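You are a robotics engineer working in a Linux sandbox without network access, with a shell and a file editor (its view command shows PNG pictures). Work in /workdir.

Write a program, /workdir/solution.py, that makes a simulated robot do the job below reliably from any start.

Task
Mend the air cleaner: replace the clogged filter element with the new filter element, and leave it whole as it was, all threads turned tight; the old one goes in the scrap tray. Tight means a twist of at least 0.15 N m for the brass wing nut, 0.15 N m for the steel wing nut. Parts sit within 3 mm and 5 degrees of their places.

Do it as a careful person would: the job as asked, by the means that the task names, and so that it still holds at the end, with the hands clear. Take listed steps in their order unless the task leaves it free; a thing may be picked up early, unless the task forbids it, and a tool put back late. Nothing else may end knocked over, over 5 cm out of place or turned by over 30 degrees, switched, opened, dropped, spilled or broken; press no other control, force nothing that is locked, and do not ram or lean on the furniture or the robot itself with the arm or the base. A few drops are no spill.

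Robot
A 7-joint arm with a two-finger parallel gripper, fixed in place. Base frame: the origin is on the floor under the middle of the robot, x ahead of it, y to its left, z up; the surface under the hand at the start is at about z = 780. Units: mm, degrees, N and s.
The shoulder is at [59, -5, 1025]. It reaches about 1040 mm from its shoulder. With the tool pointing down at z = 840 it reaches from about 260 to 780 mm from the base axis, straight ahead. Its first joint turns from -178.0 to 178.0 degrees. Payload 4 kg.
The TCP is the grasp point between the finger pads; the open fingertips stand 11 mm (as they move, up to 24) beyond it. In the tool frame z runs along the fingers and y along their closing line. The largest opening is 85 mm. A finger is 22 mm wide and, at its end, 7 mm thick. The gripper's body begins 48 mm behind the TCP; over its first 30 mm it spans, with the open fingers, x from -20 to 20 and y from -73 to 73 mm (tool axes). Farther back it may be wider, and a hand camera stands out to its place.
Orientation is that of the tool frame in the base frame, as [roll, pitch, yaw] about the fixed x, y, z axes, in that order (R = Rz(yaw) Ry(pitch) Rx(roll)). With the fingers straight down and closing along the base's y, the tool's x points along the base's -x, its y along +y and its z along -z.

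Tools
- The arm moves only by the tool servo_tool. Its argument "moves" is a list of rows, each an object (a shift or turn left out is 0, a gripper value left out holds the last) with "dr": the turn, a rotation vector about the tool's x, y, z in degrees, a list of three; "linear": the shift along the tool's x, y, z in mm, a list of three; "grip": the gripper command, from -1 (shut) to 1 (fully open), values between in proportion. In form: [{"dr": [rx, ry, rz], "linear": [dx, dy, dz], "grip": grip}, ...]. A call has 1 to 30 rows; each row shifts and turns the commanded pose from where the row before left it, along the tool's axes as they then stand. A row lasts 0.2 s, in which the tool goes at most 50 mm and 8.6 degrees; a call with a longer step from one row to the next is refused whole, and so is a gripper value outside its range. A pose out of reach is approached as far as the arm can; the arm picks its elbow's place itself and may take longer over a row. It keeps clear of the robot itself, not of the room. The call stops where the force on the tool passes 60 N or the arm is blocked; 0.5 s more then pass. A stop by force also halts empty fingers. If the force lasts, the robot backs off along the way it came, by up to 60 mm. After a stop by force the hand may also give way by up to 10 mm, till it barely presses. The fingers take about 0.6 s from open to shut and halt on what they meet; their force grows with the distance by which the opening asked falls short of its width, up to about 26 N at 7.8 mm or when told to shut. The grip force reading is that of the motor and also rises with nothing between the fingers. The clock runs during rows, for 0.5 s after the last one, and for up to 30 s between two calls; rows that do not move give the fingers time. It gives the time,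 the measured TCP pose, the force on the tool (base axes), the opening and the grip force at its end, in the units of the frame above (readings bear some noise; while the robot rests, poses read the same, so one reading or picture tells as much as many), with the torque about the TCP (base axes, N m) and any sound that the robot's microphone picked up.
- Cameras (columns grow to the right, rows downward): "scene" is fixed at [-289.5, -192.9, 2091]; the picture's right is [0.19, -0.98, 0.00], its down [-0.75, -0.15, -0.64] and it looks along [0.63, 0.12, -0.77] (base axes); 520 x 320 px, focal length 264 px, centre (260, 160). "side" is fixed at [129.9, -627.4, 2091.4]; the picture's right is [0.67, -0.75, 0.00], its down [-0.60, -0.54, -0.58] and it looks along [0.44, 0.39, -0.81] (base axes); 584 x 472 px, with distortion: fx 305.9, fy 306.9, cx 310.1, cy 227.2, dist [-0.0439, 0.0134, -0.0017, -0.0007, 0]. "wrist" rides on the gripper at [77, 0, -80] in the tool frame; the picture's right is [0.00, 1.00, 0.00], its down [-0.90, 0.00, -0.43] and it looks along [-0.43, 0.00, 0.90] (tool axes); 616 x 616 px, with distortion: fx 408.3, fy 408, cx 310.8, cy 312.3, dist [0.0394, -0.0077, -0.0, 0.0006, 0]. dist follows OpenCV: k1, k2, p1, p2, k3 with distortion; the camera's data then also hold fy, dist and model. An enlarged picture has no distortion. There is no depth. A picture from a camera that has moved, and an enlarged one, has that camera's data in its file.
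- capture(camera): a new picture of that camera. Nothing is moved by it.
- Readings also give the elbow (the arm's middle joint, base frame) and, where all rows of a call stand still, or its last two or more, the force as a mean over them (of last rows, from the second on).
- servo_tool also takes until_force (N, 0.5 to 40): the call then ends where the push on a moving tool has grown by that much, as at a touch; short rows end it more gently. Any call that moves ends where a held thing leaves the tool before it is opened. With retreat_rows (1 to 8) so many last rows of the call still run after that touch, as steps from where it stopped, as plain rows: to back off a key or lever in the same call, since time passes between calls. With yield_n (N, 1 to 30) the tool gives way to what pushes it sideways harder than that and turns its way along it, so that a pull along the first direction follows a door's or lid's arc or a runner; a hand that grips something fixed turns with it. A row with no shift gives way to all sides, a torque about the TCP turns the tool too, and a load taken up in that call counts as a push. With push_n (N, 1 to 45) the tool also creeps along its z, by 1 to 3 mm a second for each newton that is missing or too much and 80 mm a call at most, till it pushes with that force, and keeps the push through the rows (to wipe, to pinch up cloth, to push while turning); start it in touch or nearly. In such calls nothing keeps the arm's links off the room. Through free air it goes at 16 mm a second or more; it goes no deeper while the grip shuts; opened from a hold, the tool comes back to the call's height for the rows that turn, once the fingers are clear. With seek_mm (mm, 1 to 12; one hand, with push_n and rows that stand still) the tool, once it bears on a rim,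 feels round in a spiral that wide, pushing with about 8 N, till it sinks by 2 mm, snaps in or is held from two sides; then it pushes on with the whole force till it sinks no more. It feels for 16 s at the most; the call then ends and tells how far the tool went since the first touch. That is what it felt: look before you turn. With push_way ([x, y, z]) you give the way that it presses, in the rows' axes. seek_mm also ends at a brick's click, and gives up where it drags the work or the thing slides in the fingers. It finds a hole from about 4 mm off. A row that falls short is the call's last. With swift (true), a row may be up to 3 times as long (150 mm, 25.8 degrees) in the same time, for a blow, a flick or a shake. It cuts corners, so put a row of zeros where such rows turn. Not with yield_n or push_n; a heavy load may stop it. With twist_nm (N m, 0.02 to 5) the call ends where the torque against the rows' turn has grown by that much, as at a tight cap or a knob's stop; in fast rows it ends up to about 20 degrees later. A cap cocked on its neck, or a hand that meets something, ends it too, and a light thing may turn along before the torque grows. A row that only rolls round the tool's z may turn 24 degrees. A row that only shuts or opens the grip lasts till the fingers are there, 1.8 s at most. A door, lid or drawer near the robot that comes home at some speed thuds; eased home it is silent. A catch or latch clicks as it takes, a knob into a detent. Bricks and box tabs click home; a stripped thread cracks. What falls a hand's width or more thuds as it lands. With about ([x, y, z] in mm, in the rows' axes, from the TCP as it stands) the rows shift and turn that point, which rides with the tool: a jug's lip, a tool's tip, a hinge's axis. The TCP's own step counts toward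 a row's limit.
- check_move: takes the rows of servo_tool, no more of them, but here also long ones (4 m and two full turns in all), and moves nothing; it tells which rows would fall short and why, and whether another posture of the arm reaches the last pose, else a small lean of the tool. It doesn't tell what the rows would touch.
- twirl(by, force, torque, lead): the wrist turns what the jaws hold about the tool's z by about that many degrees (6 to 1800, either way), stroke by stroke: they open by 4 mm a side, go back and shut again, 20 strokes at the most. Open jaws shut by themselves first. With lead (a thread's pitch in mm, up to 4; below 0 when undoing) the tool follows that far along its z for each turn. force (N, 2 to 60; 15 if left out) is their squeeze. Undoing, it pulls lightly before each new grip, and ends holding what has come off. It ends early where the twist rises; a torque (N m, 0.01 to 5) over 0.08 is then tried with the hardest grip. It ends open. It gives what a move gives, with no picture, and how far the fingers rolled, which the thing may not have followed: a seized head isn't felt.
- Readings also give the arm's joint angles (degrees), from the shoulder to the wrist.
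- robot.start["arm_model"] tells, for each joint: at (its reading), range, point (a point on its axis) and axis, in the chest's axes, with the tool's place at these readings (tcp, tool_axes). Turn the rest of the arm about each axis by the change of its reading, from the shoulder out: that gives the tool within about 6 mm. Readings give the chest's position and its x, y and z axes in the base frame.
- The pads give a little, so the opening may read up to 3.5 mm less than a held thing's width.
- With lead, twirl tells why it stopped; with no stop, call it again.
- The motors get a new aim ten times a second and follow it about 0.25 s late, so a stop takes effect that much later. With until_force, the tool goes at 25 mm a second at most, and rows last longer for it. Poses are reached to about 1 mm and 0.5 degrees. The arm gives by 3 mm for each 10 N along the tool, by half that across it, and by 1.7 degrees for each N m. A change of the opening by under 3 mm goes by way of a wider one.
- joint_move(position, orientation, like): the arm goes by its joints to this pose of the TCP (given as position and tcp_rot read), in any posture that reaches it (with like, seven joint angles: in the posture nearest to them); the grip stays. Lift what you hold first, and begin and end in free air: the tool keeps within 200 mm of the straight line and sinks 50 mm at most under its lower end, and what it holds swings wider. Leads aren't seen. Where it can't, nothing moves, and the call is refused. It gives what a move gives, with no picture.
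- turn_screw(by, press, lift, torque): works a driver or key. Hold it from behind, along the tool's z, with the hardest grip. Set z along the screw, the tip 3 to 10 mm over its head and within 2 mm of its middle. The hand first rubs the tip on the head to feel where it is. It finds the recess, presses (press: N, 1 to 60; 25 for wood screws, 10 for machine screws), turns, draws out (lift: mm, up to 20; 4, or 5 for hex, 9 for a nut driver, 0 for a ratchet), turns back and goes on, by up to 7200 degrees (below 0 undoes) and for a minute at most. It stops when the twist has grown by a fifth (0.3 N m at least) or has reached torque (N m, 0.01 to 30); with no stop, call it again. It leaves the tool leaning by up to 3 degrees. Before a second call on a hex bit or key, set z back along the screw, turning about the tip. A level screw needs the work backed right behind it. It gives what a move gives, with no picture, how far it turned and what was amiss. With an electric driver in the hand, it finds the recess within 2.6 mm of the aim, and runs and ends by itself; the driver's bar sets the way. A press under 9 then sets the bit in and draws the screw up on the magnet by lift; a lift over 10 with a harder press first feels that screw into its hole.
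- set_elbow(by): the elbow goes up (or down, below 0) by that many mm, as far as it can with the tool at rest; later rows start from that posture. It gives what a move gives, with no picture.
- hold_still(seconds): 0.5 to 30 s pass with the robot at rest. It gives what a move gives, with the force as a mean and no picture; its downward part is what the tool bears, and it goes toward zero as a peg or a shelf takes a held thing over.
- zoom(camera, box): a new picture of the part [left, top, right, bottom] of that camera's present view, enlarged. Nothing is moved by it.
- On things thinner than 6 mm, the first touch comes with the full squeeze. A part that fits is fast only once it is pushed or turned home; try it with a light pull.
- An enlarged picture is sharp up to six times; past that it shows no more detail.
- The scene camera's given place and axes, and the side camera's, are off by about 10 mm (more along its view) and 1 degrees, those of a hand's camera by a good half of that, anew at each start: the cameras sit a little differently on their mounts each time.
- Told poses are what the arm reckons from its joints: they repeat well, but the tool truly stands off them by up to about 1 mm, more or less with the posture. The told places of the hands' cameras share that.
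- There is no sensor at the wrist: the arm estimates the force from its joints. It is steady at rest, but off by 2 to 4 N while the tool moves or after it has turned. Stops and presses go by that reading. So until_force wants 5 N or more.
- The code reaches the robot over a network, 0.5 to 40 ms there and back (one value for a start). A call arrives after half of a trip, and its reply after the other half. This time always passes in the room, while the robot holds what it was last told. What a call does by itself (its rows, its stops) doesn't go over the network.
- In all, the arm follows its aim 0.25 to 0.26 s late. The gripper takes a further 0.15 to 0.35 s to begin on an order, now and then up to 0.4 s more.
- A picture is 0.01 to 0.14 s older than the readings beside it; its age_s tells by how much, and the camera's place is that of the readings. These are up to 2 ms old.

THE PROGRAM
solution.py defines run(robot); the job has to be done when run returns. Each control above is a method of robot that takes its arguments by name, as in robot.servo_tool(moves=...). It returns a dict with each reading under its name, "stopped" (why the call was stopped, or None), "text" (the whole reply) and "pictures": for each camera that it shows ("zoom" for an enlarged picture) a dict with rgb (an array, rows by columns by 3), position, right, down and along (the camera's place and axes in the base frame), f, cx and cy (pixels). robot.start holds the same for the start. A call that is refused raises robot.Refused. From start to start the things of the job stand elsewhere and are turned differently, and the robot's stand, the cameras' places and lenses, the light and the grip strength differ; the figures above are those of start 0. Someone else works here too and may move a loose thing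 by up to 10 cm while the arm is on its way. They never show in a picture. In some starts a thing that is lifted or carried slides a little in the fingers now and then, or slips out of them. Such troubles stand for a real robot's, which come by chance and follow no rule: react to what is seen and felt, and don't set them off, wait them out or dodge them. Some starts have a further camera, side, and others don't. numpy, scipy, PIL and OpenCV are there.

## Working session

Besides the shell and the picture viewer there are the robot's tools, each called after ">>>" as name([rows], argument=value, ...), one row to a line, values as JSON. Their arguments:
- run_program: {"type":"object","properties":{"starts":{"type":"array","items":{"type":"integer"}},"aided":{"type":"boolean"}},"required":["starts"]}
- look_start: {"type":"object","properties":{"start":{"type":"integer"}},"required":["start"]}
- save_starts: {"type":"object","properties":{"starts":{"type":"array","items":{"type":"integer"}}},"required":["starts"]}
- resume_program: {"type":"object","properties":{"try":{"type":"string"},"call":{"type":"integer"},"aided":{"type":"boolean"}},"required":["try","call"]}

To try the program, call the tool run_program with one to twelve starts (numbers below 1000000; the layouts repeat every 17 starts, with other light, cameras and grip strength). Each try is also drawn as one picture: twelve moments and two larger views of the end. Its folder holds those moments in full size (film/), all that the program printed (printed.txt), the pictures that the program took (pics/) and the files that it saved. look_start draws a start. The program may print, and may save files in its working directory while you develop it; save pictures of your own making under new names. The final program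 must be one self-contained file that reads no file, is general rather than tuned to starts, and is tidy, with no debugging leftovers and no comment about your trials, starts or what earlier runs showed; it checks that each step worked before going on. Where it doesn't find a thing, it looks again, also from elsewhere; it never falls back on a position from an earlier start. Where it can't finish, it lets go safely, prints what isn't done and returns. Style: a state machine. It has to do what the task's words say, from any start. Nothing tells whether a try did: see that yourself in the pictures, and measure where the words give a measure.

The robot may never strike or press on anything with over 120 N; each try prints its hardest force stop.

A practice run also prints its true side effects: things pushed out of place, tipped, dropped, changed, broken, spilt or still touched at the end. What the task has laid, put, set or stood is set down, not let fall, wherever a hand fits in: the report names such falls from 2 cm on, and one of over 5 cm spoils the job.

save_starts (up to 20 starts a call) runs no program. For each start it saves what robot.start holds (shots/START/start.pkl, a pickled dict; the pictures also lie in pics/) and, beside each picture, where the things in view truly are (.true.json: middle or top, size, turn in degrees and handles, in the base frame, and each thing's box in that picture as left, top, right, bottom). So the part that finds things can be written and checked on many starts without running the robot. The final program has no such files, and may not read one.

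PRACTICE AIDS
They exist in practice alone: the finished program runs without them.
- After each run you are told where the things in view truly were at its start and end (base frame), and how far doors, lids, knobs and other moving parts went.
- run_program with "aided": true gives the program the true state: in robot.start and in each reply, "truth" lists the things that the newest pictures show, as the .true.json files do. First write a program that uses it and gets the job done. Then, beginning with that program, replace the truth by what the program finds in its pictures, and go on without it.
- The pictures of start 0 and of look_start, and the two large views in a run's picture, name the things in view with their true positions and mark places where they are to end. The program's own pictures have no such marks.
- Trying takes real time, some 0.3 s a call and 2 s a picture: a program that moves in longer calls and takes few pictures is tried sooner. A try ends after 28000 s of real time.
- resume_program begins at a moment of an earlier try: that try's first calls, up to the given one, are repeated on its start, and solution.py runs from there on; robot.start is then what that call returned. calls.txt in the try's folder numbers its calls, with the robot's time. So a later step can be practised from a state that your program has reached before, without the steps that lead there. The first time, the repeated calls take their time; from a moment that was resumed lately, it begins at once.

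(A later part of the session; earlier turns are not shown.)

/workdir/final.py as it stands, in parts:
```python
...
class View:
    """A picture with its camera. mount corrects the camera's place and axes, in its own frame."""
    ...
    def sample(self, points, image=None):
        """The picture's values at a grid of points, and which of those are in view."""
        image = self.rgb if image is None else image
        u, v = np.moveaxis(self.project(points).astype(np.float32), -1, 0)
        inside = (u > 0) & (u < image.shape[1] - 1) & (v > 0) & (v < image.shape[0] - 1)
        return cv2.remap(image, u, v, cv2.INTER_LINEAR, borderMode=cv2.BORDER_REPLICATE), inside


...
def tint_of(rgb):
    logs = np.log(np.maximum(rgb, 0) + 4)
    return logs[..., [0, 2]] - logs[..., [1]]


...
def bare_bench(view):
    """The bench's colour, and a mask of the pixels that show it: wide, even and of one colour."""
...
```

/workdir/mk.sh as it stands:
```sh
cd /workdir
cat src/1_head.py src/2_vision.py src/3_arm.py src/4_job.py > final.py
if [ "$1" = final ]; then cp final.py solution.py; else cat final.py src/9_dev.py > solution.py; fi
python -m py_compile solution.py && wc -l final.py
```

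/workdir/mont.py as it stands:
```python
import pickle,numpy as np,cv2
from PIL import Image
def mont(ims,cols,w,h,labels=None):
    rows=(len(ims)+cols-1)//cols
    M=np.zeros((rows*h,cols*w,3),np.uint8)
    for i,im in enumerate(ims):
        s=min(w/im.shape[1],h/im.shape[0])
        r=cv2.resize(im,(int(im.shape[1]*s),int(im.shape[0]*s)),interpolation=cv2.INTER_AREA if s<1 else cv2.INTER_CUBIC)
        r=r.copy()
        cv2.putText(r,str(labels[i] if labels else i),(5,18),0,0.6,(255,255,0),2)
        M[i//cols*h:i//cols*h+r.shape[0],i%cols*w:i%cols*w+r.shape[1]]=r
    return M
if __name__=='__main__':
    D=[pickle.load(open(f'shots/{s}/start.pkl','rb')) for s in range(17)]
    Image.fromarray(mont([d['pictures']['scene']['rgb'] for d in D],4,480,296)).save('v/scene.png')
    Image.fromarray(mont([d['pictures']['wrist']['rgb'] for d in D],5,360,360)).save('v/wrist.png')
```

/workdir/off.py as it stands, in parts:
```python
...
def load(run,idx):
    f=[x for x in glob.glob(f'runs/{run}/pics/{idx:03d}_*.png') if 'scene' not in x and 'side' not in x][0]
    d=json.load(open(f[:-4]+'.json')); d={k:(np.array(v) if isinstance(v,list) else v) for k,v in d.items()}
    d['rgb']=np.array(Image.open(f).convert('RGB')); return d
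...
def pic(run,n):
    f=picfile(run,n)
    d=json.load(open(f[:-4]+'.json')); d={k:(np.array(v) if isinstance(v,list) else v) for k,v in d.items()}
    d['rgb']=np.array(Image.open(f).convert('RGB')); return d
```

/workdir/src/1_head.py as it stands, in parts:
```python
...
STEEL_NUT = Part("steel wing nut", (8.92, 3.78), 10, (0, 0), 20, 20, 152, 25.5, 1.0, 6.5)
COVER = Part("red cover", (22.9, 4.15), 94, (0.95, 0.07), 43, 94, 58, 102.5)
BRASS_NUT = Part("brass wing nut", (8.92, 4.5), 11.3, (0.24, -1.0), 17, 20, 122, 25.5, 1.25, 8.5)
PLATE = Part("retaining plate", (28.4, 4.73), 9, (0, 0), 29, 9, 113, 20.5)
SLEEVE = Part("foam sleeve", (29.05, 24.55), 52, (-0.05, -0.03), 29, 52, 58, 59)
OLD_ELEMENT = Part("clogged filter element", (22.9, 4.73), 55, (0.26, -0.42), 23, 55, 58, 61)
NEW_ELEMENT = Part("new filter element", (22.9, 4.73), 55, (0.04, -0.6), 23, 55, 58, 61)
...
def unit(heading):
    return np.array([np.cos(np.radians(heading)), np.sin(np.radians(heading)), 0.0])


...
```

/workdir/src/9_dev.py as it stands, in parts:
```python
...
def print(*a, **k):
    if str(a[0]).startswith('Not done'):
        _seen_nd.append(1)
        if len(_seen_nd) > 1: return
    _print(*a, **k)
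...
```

```bash
cd /workdir && sed -n 400,760p src/4_job.py
```

```text
        on_stud = apart(foot, self.stud) < 4
        clear = self.stud + (STUD.face + 6) * UP if on_stud else foot + 25 * UP
        for _ in range(4):
            if on_stud:
                arm.settle(self.holding_pose(at_height(self.stud, self.held_face().foot[2]), arm.aim.heading))
            caught = self.feel_to(clear, force=14, step=5)
            if not self.carrying():
                raise Setback("it has left the hand")
            if not caught:
                return
            arm.move(arm.aim.raised(-2))
        raise Setback("it does not come up")

    # ---- the nuts

    def turn_nut(self, part, angle, press=0.0, **options):
        """Turns the gripped nut anticlockwise by angle, following its thread; tells whether it got there."""
        arm = self.arm
        start, undone = arm.aim.heading, self.undone[part]
        self.undone[part] += angle
        goal = self.holding_pose(self.stud_foot(part) - press * UP, start + angle)
        whole = arm.move(goal, pivot=self.held.centre, **options)
        done = angle if whole else angle / 2 + wrap(arm.aim.heading - start - angle / 2)
        self.undone[part] = undone + done
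        return whole

    def regrip(self, part, heading):
        """Opens, turns the hand round the nut and grips it again."""
        self.arm.go(pad_pose(part, self.stud_foot(part), heading), gap=STROKE_GAP)
        self.shut_on(part)
        self.held = self.in_hand(Sighting(part, self.stud_foot(part) + part.face * UP, UP, 1.0))

    def comes_free(self):
        """Pulls lightly at the gripped nut and tells whether it follows."""
        arm = self.arm
        before = arm.position[2]
        arm.move(arm.aim.at(before + 4), step=2)
        return arm.position[2] - before > 1.0

    def unscrew(self, part):
        """Turns a gripped nut anticlockwise by half turns until it comes off its thread."""
        arm, bearing = self.arm, self.arm.bearing(self.stud)
        if self.undone[part] > 0.75 * part.thread_angle and self.comes_free():
            return
        for _ in range(int(part.thread_angle / 180) + 12):
            whole = self.turn_nut(part, (bearing + 90 - arm.aim.heading) % 360, twist_nm=0.8)
            if (not whole or self.undone[part] > 0.75 * part.thread_angle) and self.comes_free():
                self.note_grip(part, self.held_face().foot)
                return
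            if not self.gripping(part):
                raise Setback("the fingers have lost it")
            self.regrip(part, arm.aim.heading - (180 if wrap(arm.aim.heading - bearing) > 45 else 0))
        raise Setback("it does not come off its thread")

    def is_tight(self):
        """Tells whether the nut bears enough twist, measured against the same creep with open fingers."""
        arm = self.arm
        start = arm.aim
        held = arm.twist()
        arm.move(start, gap=STROKE_GAP)
        return held - arm.twist() > ENOUGH_TWIST

    # ---- states

    def find_cleaner(self):
        """Finds the red cover in the first pictures, or else by looking round, and then its nut."""
        arm = self.arm
        arm.mount = np.zeros(6)
        z = self.bench_z + COVER.seat + 0.6 * COVER.height
        pictures = self.robot.start["pictures"]
        leads = [place for name in ("wrist", "side", "scene") if name in pictures
                 for place in find_red(View(pictures[name]), z) if 250 < apart(place, arm.shoulder) < 850]
        leads += [arm.shoulder + 550 * unit(bearing) for bearing in (0, -35, -70, -105, 35, 70, 105)]
        if arm.position[2] < self.bench_z + 300:
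            arm.go(arm.within_reach(arm.aim.at(self.bench_z + 300)), gap=85)
        for lead in leads:
            arm.swing_to(self.survey_pose(lead))
            view = arm.look()
            for place in find_red(view, z)[:2]:
                if apart(place, arm.shoulder) > 850:
                    continue
                if apart(place, view.origin) > 60:
                    arm.go(self.survey_pose(place))
                    view = arm.look()
                colour, _ = bare_bench(View(view.picture))
                arm.white = colour / colour.mean()
                seen = self.sight(STEEL_NUT, at_height(place, self.bench_z + STEEL_NUT.seat), 40, range(-24, 25, 8))
                if seen:
                    self.stud = at_height(seen.centre, self.bench_z)
                    return State.CALIBRATE
        raise Stuck("the air cleaner was not found")

    def calibrate(self):
        """Finds how the hand's camera really sits, from views of the steel nut and a touch on the cover."""
        arm, nut = self.arm, STEEL_NUT
        bearing = arm.bearing(self.stud)
        centre = self.seat(nut) + nut.face * UP
        observations = []

        def observe(turn, back, aside, height):
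            heading = bearing + turn
            position = centre + height * UP - back * unit(heading) + aside * unit(heading + 90)
            arm.go(arm.within_reach(Pose(position, heading)))
            view = arm.look(centre, 38)
            seen = find_part(view, nut, centre - nut.face * UP, 22, range(-18, 19, 6))
            if seen:
                edges = ring_edges(view, seen.centre, UP, nut.rings[0], 1.2)
                observations.append((view.picture, view.project(edges)))
            return seen

        views = ((0, 77, 0, 130), (0, 77, 60, 70), (0, 77, -60, 70), (80, 10, 0, 70), (-80, 10, 0, 70))
        sightings = [observe(*view) for view in views]
        if len(observations) < 4 or sightings[0] is None:
            raise Setback("it was seen too seldom")
        arm.mount, centre, misfit = fit_mount(observations, centre, keep_depth=True)
        if misfit > 0.6:
            raise Setback("the views of it disagree")
        above = Pose(centre + 45 * UP, bearing + wrap(sightings[0].wings - bearing + 45, 180) - 45)
        arm.go(above, gap=26)
        if not arm.feel(centre[2] - 10, force=7, step=2):
            raise Setback("the cover under it was not felt")
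        self.bench_z = arm.position[2] - TIP_LENGTH - nut.seat
        centre = at_height(centre, self.bench_z + nut.seat + nut.face)
        arm.go(above.at(centre[2] + 42), gap=60)
        arm.mount, centre, _ = fit_mount(observations, centre, keep_depth=False)
        for view in ((-90, 0, 0, 42), (0, 0, 0, 42), (90, 0, 0, 42), (0, 77, 0, 42)):
            observe(*view)
        arm.mount, centre, misfit = fit_mount(observations, centre, keep_depth=False)
        if misfit > 0.4:
            raise Setback("the views of it disagree")
        self.stud = at_height(centre, self.bench_z)
        return State.MAP_BENCH

    def map_bench(self):
        """Finds the tray, the new element and the bare parts of the bench."""
        bench, trays, elements = BenchMap(self.stud, unit(self.arm.bearing(self.stud))), [], []
        self.arm.set_gap(85)
        for count, view in enumerate(self.surveys(self.stud), 1):
            bench.add(view)
            below = at_height(view.origin, self.bench_z)
            trays.append(spot_tray(view, below, 300, self.stud))
            elements.append(find_part(view, NEW_ELEMENT, below, 380))
            tray, score = max(trays, key=lambda found: found[1])
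            element = max(filter(None, elements), key=lambda seen: seen.support, default=None)
            if count >= 5 and score > TRAY_SCORE and element:
                self.tray, self.foot[NEW_ELEMENT], self.place[NEW_ELEMENT] = tray, element.foot, Place.BENCH
                bench.finish(self.known_things())
                self.bench = bench
                return State.NEXT_STEP
        raise Stuck("the scrap tray was not found" if element else "the new filter element was not found")

    def next_step(self):
        """Drops the steps that are done and picks the state for the next one."""
        while self.steps and self.place[self.part] is self.goal and (
                self.goal is not Place.STUD or not self.part.pitch or self.part in self.tight):
            self.steps.pop(0)
        if not self.steps:
            return State.FINISH if self.inspected else State.INSPECT
        place, to_stud = self.place[self.part], self.goal is Place.STUD
        if place is Place.HAND:
            return State.FIT if to_stud else State.SET_DOWN
        if place is Place.STUD:
            return State.SCREW_DOWN if to_stud else State.TAKE_OFF
        return State.LOCATE if place is Place.UNKNOWN else State.FETCH

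    def take_off(self):
        """Grips the topmost part on the stud, unscrews it if it is a nut, and lifts it off."""
        part = self.part
        self.grip_on_stud(part)
        if part.pitch:
            self.unscrew(part)
        self.lift()
        return State.NEXT_STEP

    def set_down(self):
        """Sets the held part down in the tray or on a bare place of the bench."""
        arm, part = self.arm, self.part
        if self.goal is Place.TRAY:
            self.locate_tray()
            foot = self.tray + TRAY_FLOOR * UP
            pose = self.best_grip(part, foot, [self.upright_lean()])[2]
            if pose is None:
                raise Stuck("the scrap tray is out of reach")
            heading = pose.heading
        else:
            foot, heading = self.free_place(part)
        self.travel(self.holding_pose(foot, heading))
        arm.go(self.holding_pose(foot + 60 * UP, heading), step=5, until_force=12)
        self.check_held()
        touched = not arm.move(self.holding_pose(foot + 12 * UP, heading), step=5, until_force=10)
        touched = touched or self.feel_to(foot - 10 * UP, force=6, step=2)
        if not self.carrying():
            raise Setback("it has left the hand")
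        if not touched or self.held_face().foot[2] > foot[2] + 20:
            raise Setback("it did not come to stand where it should")
        self.let_go(self.goal, foot)
        return State.NEXT_STEP

    def fetch(self):
        """Picks up a part that stands apart from the cleaner."""
        part = self.part
        self.travel(self.overhead_pose(self.foot[part]))
        seen = self.sight(part, self.foot[part], 30)
        if seen is None:
            raise Setback("it is not where it was")
        self.foot[part] = seen.foot
        pose = self.best_grip(part, seen.foot, self.stud_leans(part), seen.wings if part.pitch else None)[2]
        if pose is None:
            raise Stuck(f"the {part.name} is out of reach")
        self.close_in(part, seen.foot, pose.heading, pose.lean)
        self.lift()
        return State.NEXT_STEP

    def fit(self):
        """Lowers the held part over the stud on to its seat, or a nut on to its thread."""
        arm, part = self.arm, self.part
        self.locate_stud()
        heading = arm.bearing(self.stud) + (90 if part.pitch else 0)
        self.travel(self.holding_pose(self.stud, heading))
        if not self.check_held():
            raise Setback("it sits badly in the fingers")
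        pose = self.holding_pose(self.stud + (STUD.face + 4) * UP, heading)
        arm.go(pose, step=5, until_force=10)
        arm.settle(pose)
        rest = self.seat(part) + part.thread * UP
        for seeks_left in (2, 1, 0):
            met = self.feel_to(rest - 8 * UP, force=9)
            high = self.held_face().foot[2] - rest[2]
            if not self.carrying():
                raise Setback("it has left the hand")
            if high < 2.5 or not seeks_left:
                break
            arm.seek()
        if not met or high > 4:
            raise Setback(f"it stops {high:.1f} mm over its seat")
        if part.pitch:
            self.place[part], self.undone[part] = Place.STUD, part.thread_angle
            return State.START_THREAD
        self.let_go(Place.STUD, rest)
        return State.NEXT_STEP

    def start_thread(self):
        """Presses the gripped nut on to its thread and turns it until it has caught."""
        arm, part, bearing = self.arm, self.part, self.arm.bearing(self.stud)
        for _ in range(6):
            self.undone[part] = part.thread_angle
            self.turn_nut(part, 0, press=3)
            self.turn_nut(part, -((arm.aim.heading - bearing + 90) % 360), press=3, twist_nm=0.8)
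            caught = not self.comes_free()
            self.turn_nut(part, 0)
            if caught:
                return State.SCREW_DOWN
            self.regrip(part, arm.aim.heading + (180 if wrap(arm.aim.heading - bearing) < -45 else 0))
        raise Setback("it does not catch its thread")

    def screw_down(self):
        """Runs the nut down its thread by half turns, and near its seat in small steps, until it is tight."""
        arm, part, bearing = self.arm, self.part, self.arm.bearing(self.stud)
        if not self.held:
            self.grip_on_stud(part)
            if self.comes_free():
                return State.START_THREAD
            self.turn_nut(part, 0)
        twists = [arm.moment[2]]
        while self.undone[part] > -part.thread_angle:
            left = wrap(arm.aim.heading - bearing) + 90
            if left < 3:
                self.regrip(part, arm.aim.heading + 180)
                continue
            whole = self.turn_nut(part, -left if self.undone[part] > 540 else -min(left, 12), twist_nm=0.45)
            twists.append(arm.moment[2])
            if not whole or twists[-1] > np.median(twists) + ENOUGH_TWIST:
                if self.is_tight():
                    break
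                self.shut_on(part)
        else:
            raise Setback("it does not get tight")
        if self.undone[part] > 900:
            self.steps.insert(0, (part, Place.BENCH))
            raise Setback("it is tight well above its seat")
        self.undone[part] = 0.0
        self.tight.add(part)
        self.let_go(Place.STUD, self.seat(part))
        return State.NEXT_STEP

    def take_stock(self):
        """Gets the hand clear after a setback. A part that it does not hold is looked for anew."""
        arm, part = self.arm, self.part
        if self.carrying() and self.withdraw() and self.carrying():
            if self.goal is Place.STUD and self.setbacks[part] % 2 == 0:
                self.steps.insert(0, (part, Place.BENCH))
            return State.NEXT_STEP
        if self.place[part] is Place.HAND:
            self.foot[part] = at_height(arm.position, self.bench_z)
        elif self.place[part] is Place.STUD:
            self.foot[part] = self.stud_foot(part)
        self.place[part], self.held = Place.UNKNOWN, None
        arm.set_gap(max(arm.gap, open_gap(part)))
        if not self.withdraw():
            raise Setback("the hand is held back")
        return State.NEXT_STEP

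    def locate(self):
        """Finds a part that has fallen or has been moved, and tells what it stands on."""
        part = self.part
        self.arm.set_gap(85)
        seen = self.pinpoint(part, self.foot[part]) or self.search(part, self.foot[part])
        if seen is None:
            raise Stuck(f"the {part.name} was not found")
        if self.goal is Place.TRAY:
            self.locate_tray()
        if self.place_at(part, seen.foot) is Place.ASTRAY:
            with suppress(Stuck):
                self.locate_stud()
        place = self.place[part] = self.place_at(part, seen.foot)
        floors = {Place.BENCH: self.bench_z, Place.TRAY: self.bench_z + TRAY_FLOOR}
        self.foot[part] = at_height(seen.foot, floors.get(place, seen.foot[2]))
        if place is Place.STUD and part.pitch:
            self.undone[part] = max(seen.foot[2] - self.seat(part)[2], 0) / part.pitch * 360
        return State.NEXT_STEP

    def inspect(self):
        """Has the two things that show the finished work looked at once more."""
        self.inspected = True
        self.steps = [(OLD_ELEMENT, Place.TRAY), (STEEL_NUT, Place.STUD)]
        self.place[OLD_ELEMENT] = self.place[STEEL_NUT] = Place.UNKNOWN
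        return State.NEXT_STEP

    def finish(self):
        with suppress(Setback, self.robot.Refused):
            self.travel(self.survey_pose(self.stud))
        print("Done: the new element is in, both nuts are tight and the old element is in the scrap tray.")
        return State.DONE

    def give_up(self):
        """Sets down what is held, takes the hand clear and tells what is left undone."""
        arm = self.arm
        for part, goal in self.steps:
            print(f"Not done: the {part.name} to the {goal.name.lower()}.")
        with suppress(Setback, Stuck, self.robot.Refused):
            if self.carrying() and self.withdraw():
                self.steps.insert(0, (self.part, Place.BENCH))
                self.set_down()
        with suppress(self.robot.Refused):
            if self.carrying():
                arm.feel(self.bench_z)
            self.held = None
            arm.set_gap(max(arm.gap, open_gap(self.part)))
            self.withdraw()
        return State.DONE


def run(robot):
    Job(robot).run()
```

```bash
cd /workdir && cat src/9_dev.py x_drop.py off.py ed.py p.py res.sh lg.sh t10.py
```

```text
# ---- DEV ONLY
import traceback, time as _time
_LOG = open('log.txt', 'w')
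def L(*a):
    print(*a, file=_LOG, flush=True)
np.set_printoptions(precision=2, suppress=True, linewidth=200)
_KEYS = ('steel', 'cover', 'brass', 'plate', 'sleeve', 'clogged', 'new f', 'housing', 'tray')
_CALL = None
class Spy:
    def __init__(s, robot):
        s._r = robot; s.start = robot.start; s.Refused = robot.Refused; s.n = 0; s.pics = 0; s.T = {}
    def __getattr__(s, name):
        def call(**k):
            s.n += 1
            r = (_CALL(s, name, k) if _CALL else None) or getattr(s._r, name)(**k)
            if name in ('zoom', 'capture'):
                s.pics += 1
                L(f'#{s.n} {name} pic{s.pics}', k.get('box', ''))
            else:
                m = k.get('moves', [])
                d = ''
                if m:
                    d = 'n%d lin%s dr%s' % (len(m), np.sum([x.get('linear', [0, 0, 0]) for x in m], 0).round(1).tolist(), np.sum([x.get('dr', [0, 0, 0]) for x in m], 0).round(1).tolist())
                    g = [round((x['grip'] + 1) * 42.5) for x in m if 'grip' in x]
                    d += f' g{g}' if g else ''
                o = {a: b for a, b in k.items() if a != 'moves'}
                extra = [l for l in r['text'].split('\n') if not l.startswith(('time', 'position', 'tcp_rot', 'wrist_force', 'moment', 'finger_', 'joint', 'elbow', 'chest', 'mean force'))]
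                L(f"#{s.n} {name[:5]} t{r['time']:.0f} {d} {o or ''} p{r['position']} r{r['tcp_rot']} F{r['wrist_force']} Mz{r['moment'][2]} gap{r['finger_gap']} J3,7 {r['joint angles'][2]:.0f},{r['joint angles'][6]:.0f}", ('STOP[%s]' % r['stopped']) if r['stopped'] else '', ' | '.join(l for l in extra if not l.startswith('stopped')))
            for t in r.get('truth', []) or []:
                if any(q in t['name'] for q in _KEYS) and 'centre' in t:
                    v = (t['centre'][:2], t['foot_top_z'][0], t['yaw'], t['tilt'])
                    if s.T.get(t['name']) != v:
                        s.T[t['name']] = v; L('      TRUE', t['name'], *v)
            return r
        return call
def _wrap(owner, name, fmt):
    f = owner[name] if isinstance(owner, dict) else getattr(owner, name)
    def g(*a, **k):
        r = f(*a, **k)
        L('   ', name, fmt(r, *a, **k))
        return r
    if isinstance(owner, dict): owner[name] = g
    else: setattr(owner, name, g)
_S = lambda s: s and f'{s.part.name} foot{s.foot} tilt{s.tilt:.1f} sup{s.support:.2f} w{s.wings:.0f}'
_sc = [0.]
_sf = spot_face
def spot_face(*a, **k):
    r = _sf(*a, **k); _sc.append(r[1]); return r
_fp = find_part
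_FINDS = open('finds.pkl', 'wb')
def find_part(v, p, *a, **k):
    import pickle
    del _sc[1:]
    r = _fp(v, p, *a, **k)
    L('    find_part', _S(r) or p.name + ' NONE', f'sc{max(_sc):.2f}')
    pickle.dump((_SPY[0].pics, p.name, a, k, r and (r.centre, r.support), max(_sc)), _FINDS); _FINDS.flush()
    return r
_SPY = []
_VIEWS = open('views.pkl', 'wb')
_lk = Arm.look
def _look(self, *a, **k):
    import pickle
    v = _lk(self, *a, **k)
    pickle.dump((_SPY[0].pics, {k: x for k, x in v.picture.items() if k != 'rgb'}, self.mount, self.white, self.position, self.axes), _VIEWS); _VIEWS.flush()
    return v
Arm.look = _look
_wrap(globals(), 'fit_mount', lambda r, *a, **k: r)
_wrap(globals(), 'spot_tray', lambda r, *a, **k: r)
_H = lambda r, j, *a: f'{r} {j.held.centre} sup{j.held.support:.2f} lean{j.upright_lean():.1f} loose{j.first_look.centre}{j.first_look.normal}'
_wrap(Job, 'note_grip', _H); _wrap(Job, 'check_held', _H)
_wrap(Job, 'parking_place', lambda r, *a: r)
_wrap(Job, 'pinpoint', lambda r, *a: _S(r))
_wrap(Job, 'is_tight', lambda r, j: f'{r} undone{j.undone[j.part]:.0f}')
_wrap(Job, 'comes_free', lambda r, j: f'{r} undone{j.undone[j.part]:.0f}')
_wrap(Job, 'feel_to', lambda r, j, *a, **k: f'{r} foot{j.held_face().foot}')
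_wrap(BenchMap, 'still_bare', lambda r, *a: r)
_wrap(Arm, 'twist', lambda r, *a: round(r, 2))
import pickle as _pk, zlib as _z, base64 as _b64
def _enc(o):
    if isinstance(o, Part): return ('@P', o.name)
    if isinstance(o, Enum): return ('@E', type(o).__name__, o.name)
    if isinstance(o, Counter): return ('@C', [(_enc(k), v) for k, v in o.items()])
    if isinstance(o, dict): return ('@D', [(_enc(k), _enc(v)) for k, v in o.items()])
    if isinstance(o, (list, tuple, set)): return ('@L', type(o).__name__, [_enc(x) for x in o])
    if type(o).__name__ in ('Job', 'Arm', 'BenchMap', 'Pose', 'Sighting'):
        return ('@O', type(o).__name__, {k: _enc(np.zeros(v.shape[:2] + (3,), np.uint8) if 0 else v) for k, v in o.__dict__.items() if k != 'robot'})
    if isinstance(o, np.ndarray) and o.dtype == np.uint8 and o.ndim == 3: return ('@Z', o.shape)
    return o
def _dec(o):
    if not (isinstance(o, tuple) and o and isinstance(o[0], str) and o[0][:1] == '@'): return o
    k = o[0]
    if k == '@P': return [v for v in globals().values() if isinstance(v, Part) and v.name == o[1]][0]
    if k == '@E': return globals()[o[1]][o[2]]
    if k == '@C': return Counter({_dec(a): b for a, b in o[1]})
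    if k == '@D': return {_dec(a): _dec(b) for a, b in o[1]}
    if k == '@L': return {'list': list, 'tuple': tuple, 'set': set}[o[1]](_dec(x) for x in o[2])
    if k == '@Z': return np.zeros(o[1], np.uint8)
    x = object.__new__(globals()[o[1]]); x.__dict__.update({a: _dec(b) for a, b in o[2].items()}); return x
_RESUME = None
_HOOK = None
for _st in State:
    if hasattr(Job, _st.name.lower()):
        def _mk(f, n):
            def g(self):
                if n != 'NEXT_STEP':
                    L('==', n, _time.strftime('%H:%M:%S'), self.steps[0][0].name if self.steps else '', 'call', self.robot.n, 'bench', round(self.bench_z, 1), 'stud', self.stud)
                    if self.bench: open(f'st_{self.robot.n}_{n}.z', 'wb').write(_z.compress(_pk.dumps((n, _enc(self)))))
                try:
                    r = _HOOK(self, n) if _HOOK else None
                    return r or f(self)
                except Exception as e:
                    L('!!', type(e).__name__, e); raise
            return g
        setattr(Job, _st.name.lower(), _mk(getattr(Job, _st.name.lower()), _st.name))
_print = print
_seen_nd = []
def print(*a, **k):
    if str(a[0]).startswith('Not done'):
        _seen_nd.append(1)
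        if len(_seen_nd) > 1: return
    _print(*a, **k)
def run(robot):
    spy = Spy(robot); _SPY.append(spy)
    try:
        if _RESUME:
            n, e = _pk.loads(_z.decompress(_b64.b64decode(_RESUME))); job = _dec(e); job.robot = job.arm.robot = spy; spy.n = _RESUME_CALL
            real = Job.find_cleaner
            def first(self):
                Job.find_cleaner = real; return State[n]
            Job.find_cleaner = first
        else: job = Job(spy)
        job.run()
    except Exception:
        L(traceback.format_exc()); print(traceback.format_exc()[-900:])
    print('calls', spy.n, 'pics', spy.pics, 'cpu', round(_time.process_time()))

_rng = np.random.default_rng()
_armed = [None]
def _HOOK(job, n):
    if n in ('SET_DOWN', 'FIT'):
        p = 0.25 if job.part.pitch and not job.setbacks else 0.7
        _armed[0] = job if _rng.random() < p and job.setbacks[job.part] < 2 else None
    else:
        _armed[0] = None
    if n == 'GIVE_UP':
        name = job.part.name
        t = [v for k, v in job.robot.T.items() if name in k]
        if t:
            c = np.array([*t[0][0], t[0][1] + job.part.radius * 0.7]); arm = job.arm
            print('LIES', name, t[0])
            with suppress(Setback):
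                job.travel(job.overhead_pose(c)); arm.look(c, 70)
                for turn in (0, 70, 140, -70, -140):
                    h = arm.bearing(c) + turn
                    job.travel(Pose(c - 10 * unit(h), h).at(job.bench_z + 190)); arm.look(c, 60)
def _CALL(s, name, k):
    m = k.get('moves', [])
    if _armed[0] and name == 'servo_tool' and len(k) == 1 and len(m) >= 3 and _rng.random() < 0.5:
        _armed[0] = None
        i = int(_rng.integers(0, len(m) - 1)); m = [dict(x) for x in m[:i + 3]]; m[i]['grip'] = 1.0
        s._r.servo_tool(moves=m)
        r = dict(s._r.servo_tool(moves=[{'grip': -1.0}])); r['stopped'] = 'FORCED DROP; x'
        return r
import json,glob,pickle,numpy as np
from PIL import Image
from mont import mont
from final import *
np.set_printoptions(precision=2,suppress=True,linewidth=190)
def load(run,idx):
    f=[x for x in glob.glob(f'runs/{run}/pics/{idx:03d}_*.png') if 'scene' not in x and 'side' not in x][0]
    d=json.load(open(f[:-4]+'.json')); d={k:(np.array(v) if isinstance(v,list) else v) for k,v in d.items()}
    d['rgb']=np.array(Image.open(f).convert('RGB')); return d
def toolpose(run,pic,start):
    d=pickle.load(open(f'shots/{start}/start.pkl','rb')); w=d['pictures']['wrist']
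    R0=Rotation.from_euler('xyz',d['tcp_rot'],degrees=True).as_matrix()
    A=lambda p: np.array([p['right'],p['down'],p['along']]).T
    R=A(pic)@A(w).T@R0
    return pic['position']-R@((w['position']-d['position'])@R0),R
def show(ims,cols=5,w=300,labels=None):
    Image.fromarray(mont([np.clip(i,0,255).astype(np.uint8) for i in ims],cols,w,w,labels)).save('v/m.png')
def picfile(run,n):
    fs=sorted((f for f in glob.glob(f'runs/{run}/pics/*.png') if not f.split('/')[-1].startswith('000_')),key=lambda f:int(f.split('/')[-1].split('_')[0]))
    return fs[n-1]
def pic(run,n):
    f=picfile(run,n)
    d=json.load(open(f[:-4]+'.json')); d={k:(np.array(v) if isinstance(v,list) else v) for k,v in d.items()}
    d['rgb']=np.array(Image.open(f).convert('RGB')); return d
def sub(f,a,b):
    f='src/'+{1:'1_head',2:'2_vision',3:'3_arm',4:'4_job',9:'9_dev'}[f]+'.py'
    s=open(f).read(); assert s.count(a)==1,(f,a[:60],s.count(a)); open(f,'w').write(s.replace(a,b))
def between(f,a,z,b):
    f='src/'+{1:'1_head',2:'2_vision',3:'3_arm',4:'4_job',9:'9_dev'}[f]+'.py'
    s=open(f).read(); assert s.count(a)==1,(f,a,s.count(a)); i=s.index(a); j=s.index(z,i); open(f,'w').write(s[:i]+b+s[j:])
import sys
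from off import *
cols,w=int(sys.argv[1]),int(sys.argv[2]); ims=[];ls=[]
for a in sys.argv[3:]:
    r,ns=a.split(':'); 
    for n in ns.split(','): ims.append(pic(r,int(n))['rgb']); ls.append(r[-3:]+':'+n)
show(ims,cols,w,ls)
# usage: res.sh run call STATE [extra.py]
cd /workdir; sh mk.sh
python - "$1" "$2" "$3" <<'P'
import sys,base64
r,c,s=sys.argv[1:4]
open('solution.py','a').write(f"\n_RESUME={base64.b64encode(open(f'runs/{r}/st_{c}_{s}.z','rb').read())!r}\n_RESUME_CALL={c}\n")
P
[ -n "$4" ] && cat "$4" >> solution.py; python -m py_compile solution.py
# usage: lg.sh run from to
sed -n "$2,$3p" runs/$1/log.txt | sed 's/servo //; s/dr\[-\?0.0, -\?0.0, -\?0.0\]//; s/lin\[0, 0, 0\] dr\[0, 0, 0\]//; s/, /,/g; s/STOP\[stopped in row/STOP[/; s/; the commanded pose.*//; s/the force on the tool changed by as much as was asked/force/; s/  */ /g; s/.until_force.: /uf/; s/J3,7 //' | cut -c1-${4:-200}
from off import *
import zlib,re
import importlib.util,os
os.chdir('/tmp'); 
sp=importlib.util.spec_from_file_location('sol','/workdir/solution.py'); S=importlib.util.module_from_spec(sp); import sys; sys.modules['sol']=S; sp.loader.exec_module(S)
os.chdir('/workdir')
def job(run):
    f=sorted(glob.glob(f'runs/{run}/st_*_TAKE_OFF.z'))[0]
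    return S._dec(pickle.loads(zlib.decompress(open(f,'rb').read()))[1])
for run,n,foot in (('022_start106',25,[460,-389.3,838]),('022_start106',24,[460,-389.3,838]),('022_start109',25,[495.7,-353.8,838])):
    j=job(run); v=View(pic(run,n),j.arm.mount,j.arm.white); foot=np.array(foot,float)
    c,s=spot_face(v,COVER,foot+94*UP,4); print(run,c,s,fit_face(v,COVER,foot+94*UP))
    g=np.array([[c+r*unit(a) for a in range(0,360,45)] for r in (13,)])
    print(tint_of(v.sample(g)[0])[0].T, j.arm.white)
```

```bash
cd /workdir && for r in runs/023_start*; do echo $r; grep -E "twist |is_tight" $r/log.txt | grep -v servo | tr '\n' ';'; echo; cat $r/printed.txt | head -20; done; nproc; free -g
```

```text
runs/023_start0

Setback with the red cover: a move was FORCED DROP.
Setback with the red cover: it is not where it was.
Setback with the red cover: it is not where it was.
Setback with the red cover: it is not where it was.
Setback with the red cover: it is not where it was.
Setback with the red cover: it is not where it was.
Setback with the red cover: it is not where it was.
Setback with the red cover: it is not where it was.
LIES red cover ([350.0, -339.0], 829.0, -135.0, 30)
Not done: the red cover to the bench.
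calls 405 pics 166 cpu 29
runs/023_start1

Setback with the red cover: a move was FORCED DROP.
Setback with the brass wing nut: a move was FORCED DROP.
Setback with the clogged filter element: a move was FORCED DROP.
Setback with the new filter element: it is not where it was.
Setback with the new filter element: a move was FORCED DROP.
Stuck: the new filter element was not found.
LIES new filter element ([317.0, -339.0], 770.0, 113.0, 90)
Not done: the new filter element to the stud.
calls 338 pics 90 cpu 92
runs/023_start10

Setback with the red cover: a move was FORCED DROP.
Setback with the foam sleeve: a move was FORCED DROP.
Setback with the clogged filter element: a move was FORCED DROP.
Stuck: the clogged filter element was not found.
LIES clogged filter element ([414.0, -529.0], 778.0, -135.0, 90)
Not done: the clogged filter element to the tray.
calls 279 pics 68 cpu 54
runs/023_start11

Setback with the retaining plate: a move was FORCED DROP.
Setback with the foam sleeve: a move was FORCED DROP.
Stuck: the foam sleeve was not found.
LIES foam sleeve ([304.0, -293.0], 779.0, 103.0, 90)
Not done: the foam sleeve to the bench.
calls 277 pics 77 cpu 61
runs/023_start2

Setback with the red cover: it has left the hand.
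Setback with the red cover: a move was FORCED DROP.
Stuck: the red cover was not found.
LIES red cover ([473.0, -194.0], 761.0, -155.0, 91)
Not done: the red cover to the bench.
calls 159 pics 47 cpu 41
runs/023_start3

Setback with the steel wing nut: a move was FORCED DROP.
Setback with the red cover: a move was FORCED DROP.
Setback with the brass wing nut: a move was FORCED DROP.
Setback with the brass wing nut: it is not where it was.
Setback with the brass wing nut: a move was stopped in row 6: the force on the tool changed by as much as was asked.
Setback with the brass wing nut: the fingers shut to 0 mm.
Setback with the brass wing nut: a move was stopped in row 6: the force on the tool changed by as much as was asked.
Setback with the brass wing nut: it is not where it was.
Setback with the brass wing nut: a move was stopped in row 6: the force on the tool changed by as much as was asked.
Setback with the brass wing nut: a move was stopped in row 6: the force on the tool changed by as much as was asked.
LIES brass wing nut ([380.0, -292.0], 776.0, -27.0, 90)
Not done: the brass wing nut to the bench.
calls 363 pics 109 cpu 90
runs/023_start4

Setback with the red cover: a move was FORCED DROP.
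Setback with the brass wing nut: a move was FORCED DROP.
Stuck: the brass wing nut was not found.
LIES brass wing nut ([330.0, -309.0], 780.0, -22.0, 0)
Not done: the brass wing nut to the bench.
calls 209 pics 50 cpu 39
runs/023_start5

Setback with the brass wing nut: a move was FORCED DROP.
Setback with the foam sleeve: a move was FORCED DROP.
Stuck: the foam sleeve was not found.
LIES foam sleeve ([425.0, -341.0], 768.0, -101.0, 90)
Not done: the foam sleeve to the bench.
calls 283 pics 78 cpu 59
runs/023_start6

Setback with the steel wing nut: a move was stopped in row 11: the held thing left the tool.
Setback with the red cover: a move was FORCED DROP.
Setback with the brass wing nut: a move was stopped in row 3: the held thing left the tool.
Setback with the retaining plate: a move was FORCED DROP.
Setback with the foam sleeve: a move was FORCED DROP.
Setback with the new filter element: a move was FORCED DROP.
Stuck: the new filter element was not found.
LIES new filter element ([360.0, -263.0], 774.0, 27.0, 100)
Not done: the new filter element to the stud.
calls 291 pics 74 cpu 59
runs/023_start7

Setback with the red cover: a move was FORCED DROP.
Setback with the clogged filter element: a move was FORCED DROP.
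Stuck: the clogged filter element was not found.
LIES clogged filter element ([156.0, -466.0], 772.0, -65.0, 90)
Not done: the clogged filter element to the tray.
calls 287 pics 74 cpu 79
runs/023_start8
    twist 0.76;    twist 0.02;    is_tight True undone-12;    twist 0.86;    twist 0.13;    is_tight True undone96;
Setback with the retaining plate: a move was FORCED DROP.
Setback with the new filter element: a move was FORCED DROP.
Setback with the new filter element: a move was FORCED DROP.
Setback with the retaining plate: a move was FORCED DROP.
Setback with the red cover: it stops 5.9 mm over its seat.
Setback with the red cover: a move was FORCED DROP.
Setback with the red cover: it is not where it was.
Setback with the red cover: it stops 9.2 mm over its seat.
Setback with the steel wing nut: a move was FORCED DROP.
Done: the new element is in, both nuts are tight and the old element is in the scrap tray.
calls 771 pics 159 cpu 47
runs/023_start9

Setback with the red cover: a move was FORCED DROP.
Stuck: the red cover was not found.
LIES red cover ([523.0, -82.0], 778.0, 147.0, 177)
Not done: the red cover to the bench.
calls 153 pics 48 cpu 52
2
               total        used        free      shared  buff/cache   available
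Mem:               3           0           3           0           0           3
Swap:              0           0           0
```

```bash
cd /workdir && python p.py 6 260 023_start1:85,86,87,88,89,90 023_start11:72,73,74,75,76,77 023_start2:42,43,44,45,46,47 023_start3:104,105,106,107,108,109 023_start10:63,64,65,66,67,68 023_start6:69,70,71,72,73,74
```

```text
(no output)
```

View /workdir/v/m.png

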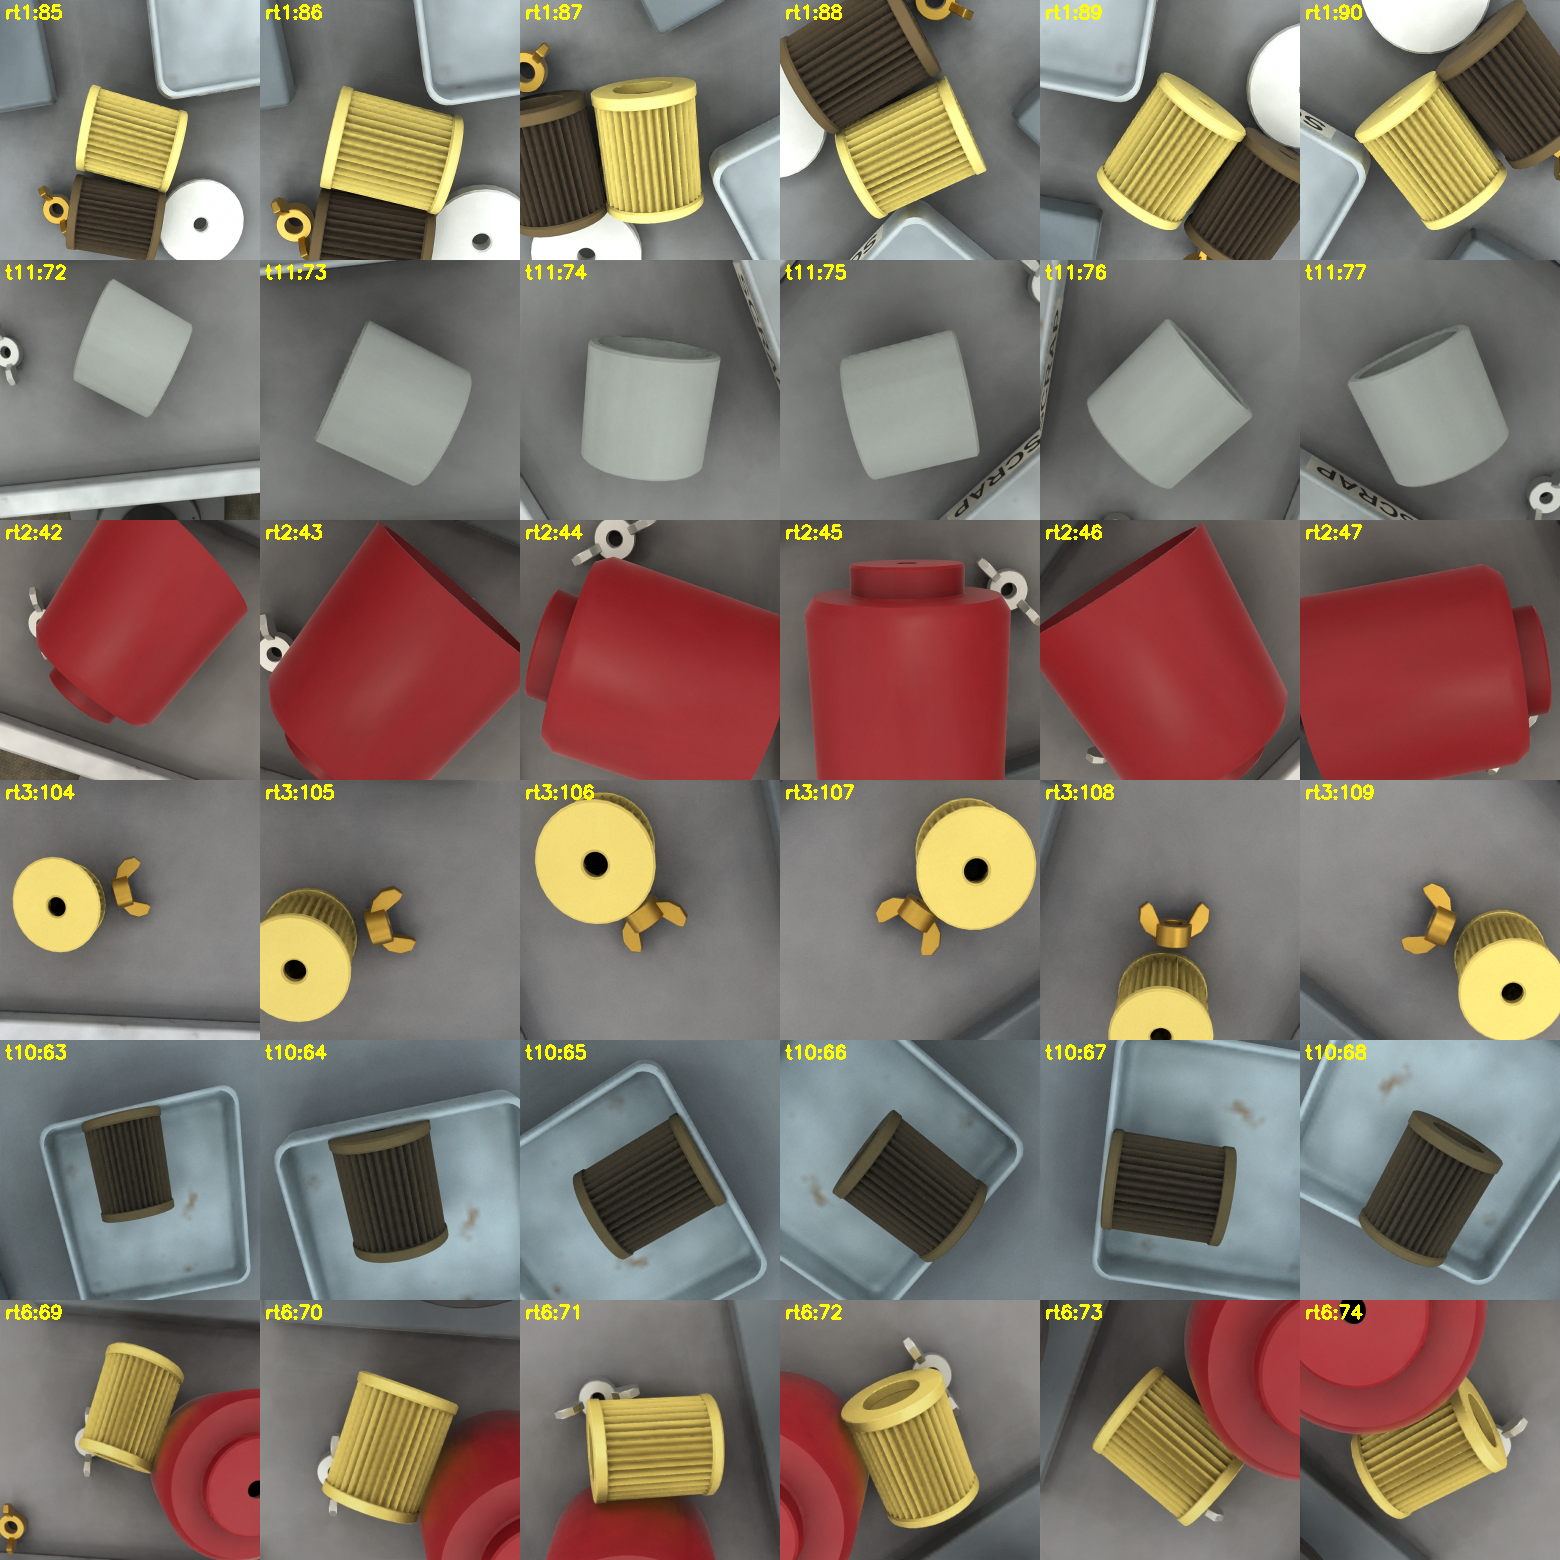

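```bash
cd /workdir && cp -r src src_v3 && cat > t11.py <<'E'
from off import *
import os,sys
PARTS={p.name:p for p in (STEEL_NUT,COVER,BRASS_NUT,PLATE,SLEEVE,OLD_ELEMENT,NEW_ELEMENT)}
class U(pickle.Unpickler):
    def find_class(s,m,n):
        try: return super().find_class(m,n)
        except Exception: return globals()[n]
def stream(f):
    f=open(f,'rb')
    while True:
        try: yield U(f).load()
        except EOFError: return
def views(run):
    return {v[0]:v for v in stream(f'runs/{run}/views.pkl')}
def view(run,n,V=None,white=None):
    V=V or views(run); _,meta,mount,w,_,_=V[n]
    return View(dict(meta,rgb=pic(run,n)['rgb']),mount,w if white is None else white)
if __name__=='__main__':
  out={}
  for run in sorted(os.listdir('runs')):
    if run[:3] not in('021','022') or not os.path.exists(f'runs/{run}/finds.pkl'): continue
    V=views(run)
    full=[n for n,v in V.items() if 'dist' in v[1]]
    cols=[bare_bench(view(run,n,V,np.ones(3)))[0] for n in full[:8]]
    b=np.array(cols).mean(1); print(run,'bench',b.round(0),cols[0].round(0))
    for n,name,a,k,r,sc in stream(f'runs/{run}/finds.pkl'):
        if r and r[1]>0.6 and name in PARTS:
            p=PARTS[name]; v=view(run,n,V,cols[0]/120)
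            g=np.array([[r[0]+np.mean(p.rings)*unit(t) for t in range(0,360,20)]])
            c=np.median(v.sample(g)[0][0],0); out.setdefault(name,[]).append([*tint_of(c),np.log((c[1]+4)/124)])
  for k,v in out.items():
    v=np.array(v); print(k,len(v)); print(np.percentile(v,[0,5,50,95,100],axis=0).T)
E
sh mk.sh; python t11.py
```

```text
1381 final.py
```

```bash
cd /workdir && ls runs/022_start100 runs/023_start1 | head -70 | tr '\n' ' '; ls runs/023_start1/pics | head; du -sh runs; df -h . | tail -1
```

```text
runs/022_start100: calls.txt film film.png log.txt pics printed.txt solution.py st_103_SET_DOWN.z st_114_TAKE_OFF.z st_167_SET_DOWN.z st_178_TAKE_OFF.z st_188_SET_DOWN.z st_199_TAKE_OFF.z st_210_SET_DOWN.z st_221_TAKE_OFF.z st_230_SET_DOWN.z st_241_FETCH.z st_252_FIT.z st_264_FETCH.z st_276_FIT.z st_289_FETCH.z st_302_FIT.z st_314_FETCH.z st_325_FIT.z st_334_START_THREAD.z st_338_SCREW_DOWN.z st_35_TAKE_OFF.z st_413_FETCH.z st_424_FIT.z st_435_FETCH.z st_445_FIT.z st_454_START_THREAD.z st_458_SCREW_DOWN.z st_527_INSPECT.z st_527_LOCATE.z st_534_LOCATE.z st_539_FINISH.z st_84_SET_DOWN.z st_95_TAKE_OFF.z  runs/023_start1: calls.txt film film.png finds.pkl log.txt pics printed.txt solution.py st_103_SET_DOWN.z st_107_TAKE_STOCK.z st_108_LOCATE.z st_117_TAKE_OFF.z st_169_SET_DOWN.z st_171_TAKE_STOCK.z st_172_LOCATE.z st_177_TAKE_OFF.z st_185_SET_DOWN.z st_196_TAKE_OFF.z st_209_SET_DOWN.z st_220_TAKE_OFF.z st_229_SET_DOWN.z st_231_TAKE_STOCK.z st_232_LOCATE.z st_251_FETCH.z st_261_SET_DOWN.z st_272_FETCH.z st_275_TAKE_STOCK.z st_276_LOCATE.z 000_scene.json
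000_scene.png
000_side.json
000_side.png
000_wrist.json
000_wrist.png
003_wrist.json
003_wrist.png
004_zoom.json
004_zoom.png
2.6G	runs
/dev/vda        252G  4.1G   78G   5% /
```

```bash
cd /workdir && ls runs/*/views.pkl; sed -i "s/not in('021','022')/not in('023',)/" t11.py && python t11.py
```

```text
runs/023_start0/views.pkl
runs/023_start1/views.pkl
runs/023_start10/views.pkl
runs/023_start11/views.pkl
runs/023_start2/views.pkl
runs/023_start3/views.pkl
runs/023_start4/views.pkl
runs/023_start5/views.pkl
runs/023_start6/views.pkl
runs/023_start7/views.pkl
runs/023_start8/views.pkl
runs/023_start9/views.pkl
023_start0 bench [114. 111. 114. 110. 124. 119. 131. 120.] [119. 115. 108.]
023_start1 bench [150. 159. 156. 156. 152. 152. 153. 151.] [147. 152. 151.]
023_start10 bench [126. 115. 120. 125. 122. 120. 128. 127.] [117. 128. 132.]
023_start11 bench [119. 106. 104. 112. 107. 119. 108. 107.] [120. 120. 117.]
023_start2 bench [103. 103. 113.  99. 105. 111. 104. 109.] [108. 104.  98.]
023_start3 bench [118. 108. 107. 108. 126. 115. 120. 111.] [120. 118. 116.]
023_start4 bench [ 99. 105.  96. 100. 112. 113. 113. 105.] [101. 100.  97.]
023_start5 bench [130. 138. 118. 132. 128. 135. 140. 144.] [134. 131. 125.]
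023_start6 bench [128. 127. 127. 124. 127. 129. 127. 133.] [131. 128. 125.]
023_start7 bench [129. 133. 122. 127. 133. 128. 133. 147.] [133. 132. 121.]
023_start8 bench [114. 129. 119. 120. 132. 123. 120. 119.] [115. 116. 112.]
023_start9 bench [ 96.  98.  94. 105.  97.  98. 101.  96.] [96. 98. 93.]
steel wing nut 45
[[-0.03 -0.03 -0.02 -0.01 -0.  ]
 [-0.03 -0.02 -0.01 -0.    0.01]
 [ 0.41  0.43  0.51  0.68  0.77]]
new filter element 59
[[-0.01  0.03  0.08  0.12  0.15]
 [-0.8  -0.65 -0.57 -0.41 -0.4 ]
 [-0.7  -0.21  0.55  0.67  0.69]]
red cover 45
[[ 0.63  0.67  0.9   0.96  1.22]
 [-0.01  0.    0.07  0.08  0.1 ]
 [-1.76 -1.47 -0.66 -0.51 -0.48]]
brass wing nut 51
[[ 0.07  0.08  0.2   0.23  0.24]
 [-0.89 -0.86 -0.82 -0.57 -0.53]
 [-0.55 -0.14  0.32  0.63  0.65]]
retaining plate 28
[[-0.02 -0.01  0.    0.01  0.01]
 [-0.04 -0.04 -0.03  0.02  0.03]
 [ 0.33  0.41  0.59  0.7   0.72]]
foam sleeve 20
[[-0.05 -0.04 -0.04  0.01  0.01]
 [-0.03 -0.03 -0.02  0.01  0.01]
 [-1.14 -0.97  0.2   0.33  0.42]]
clogged filter element 16
[[ 0.03  0.03  0.16  0.17  0.17]
 [-0.67 -0.52 -0.32 -0.31 -0.31]
 [-0.5  -0.48 -0.28  0.51  0.51]]
```

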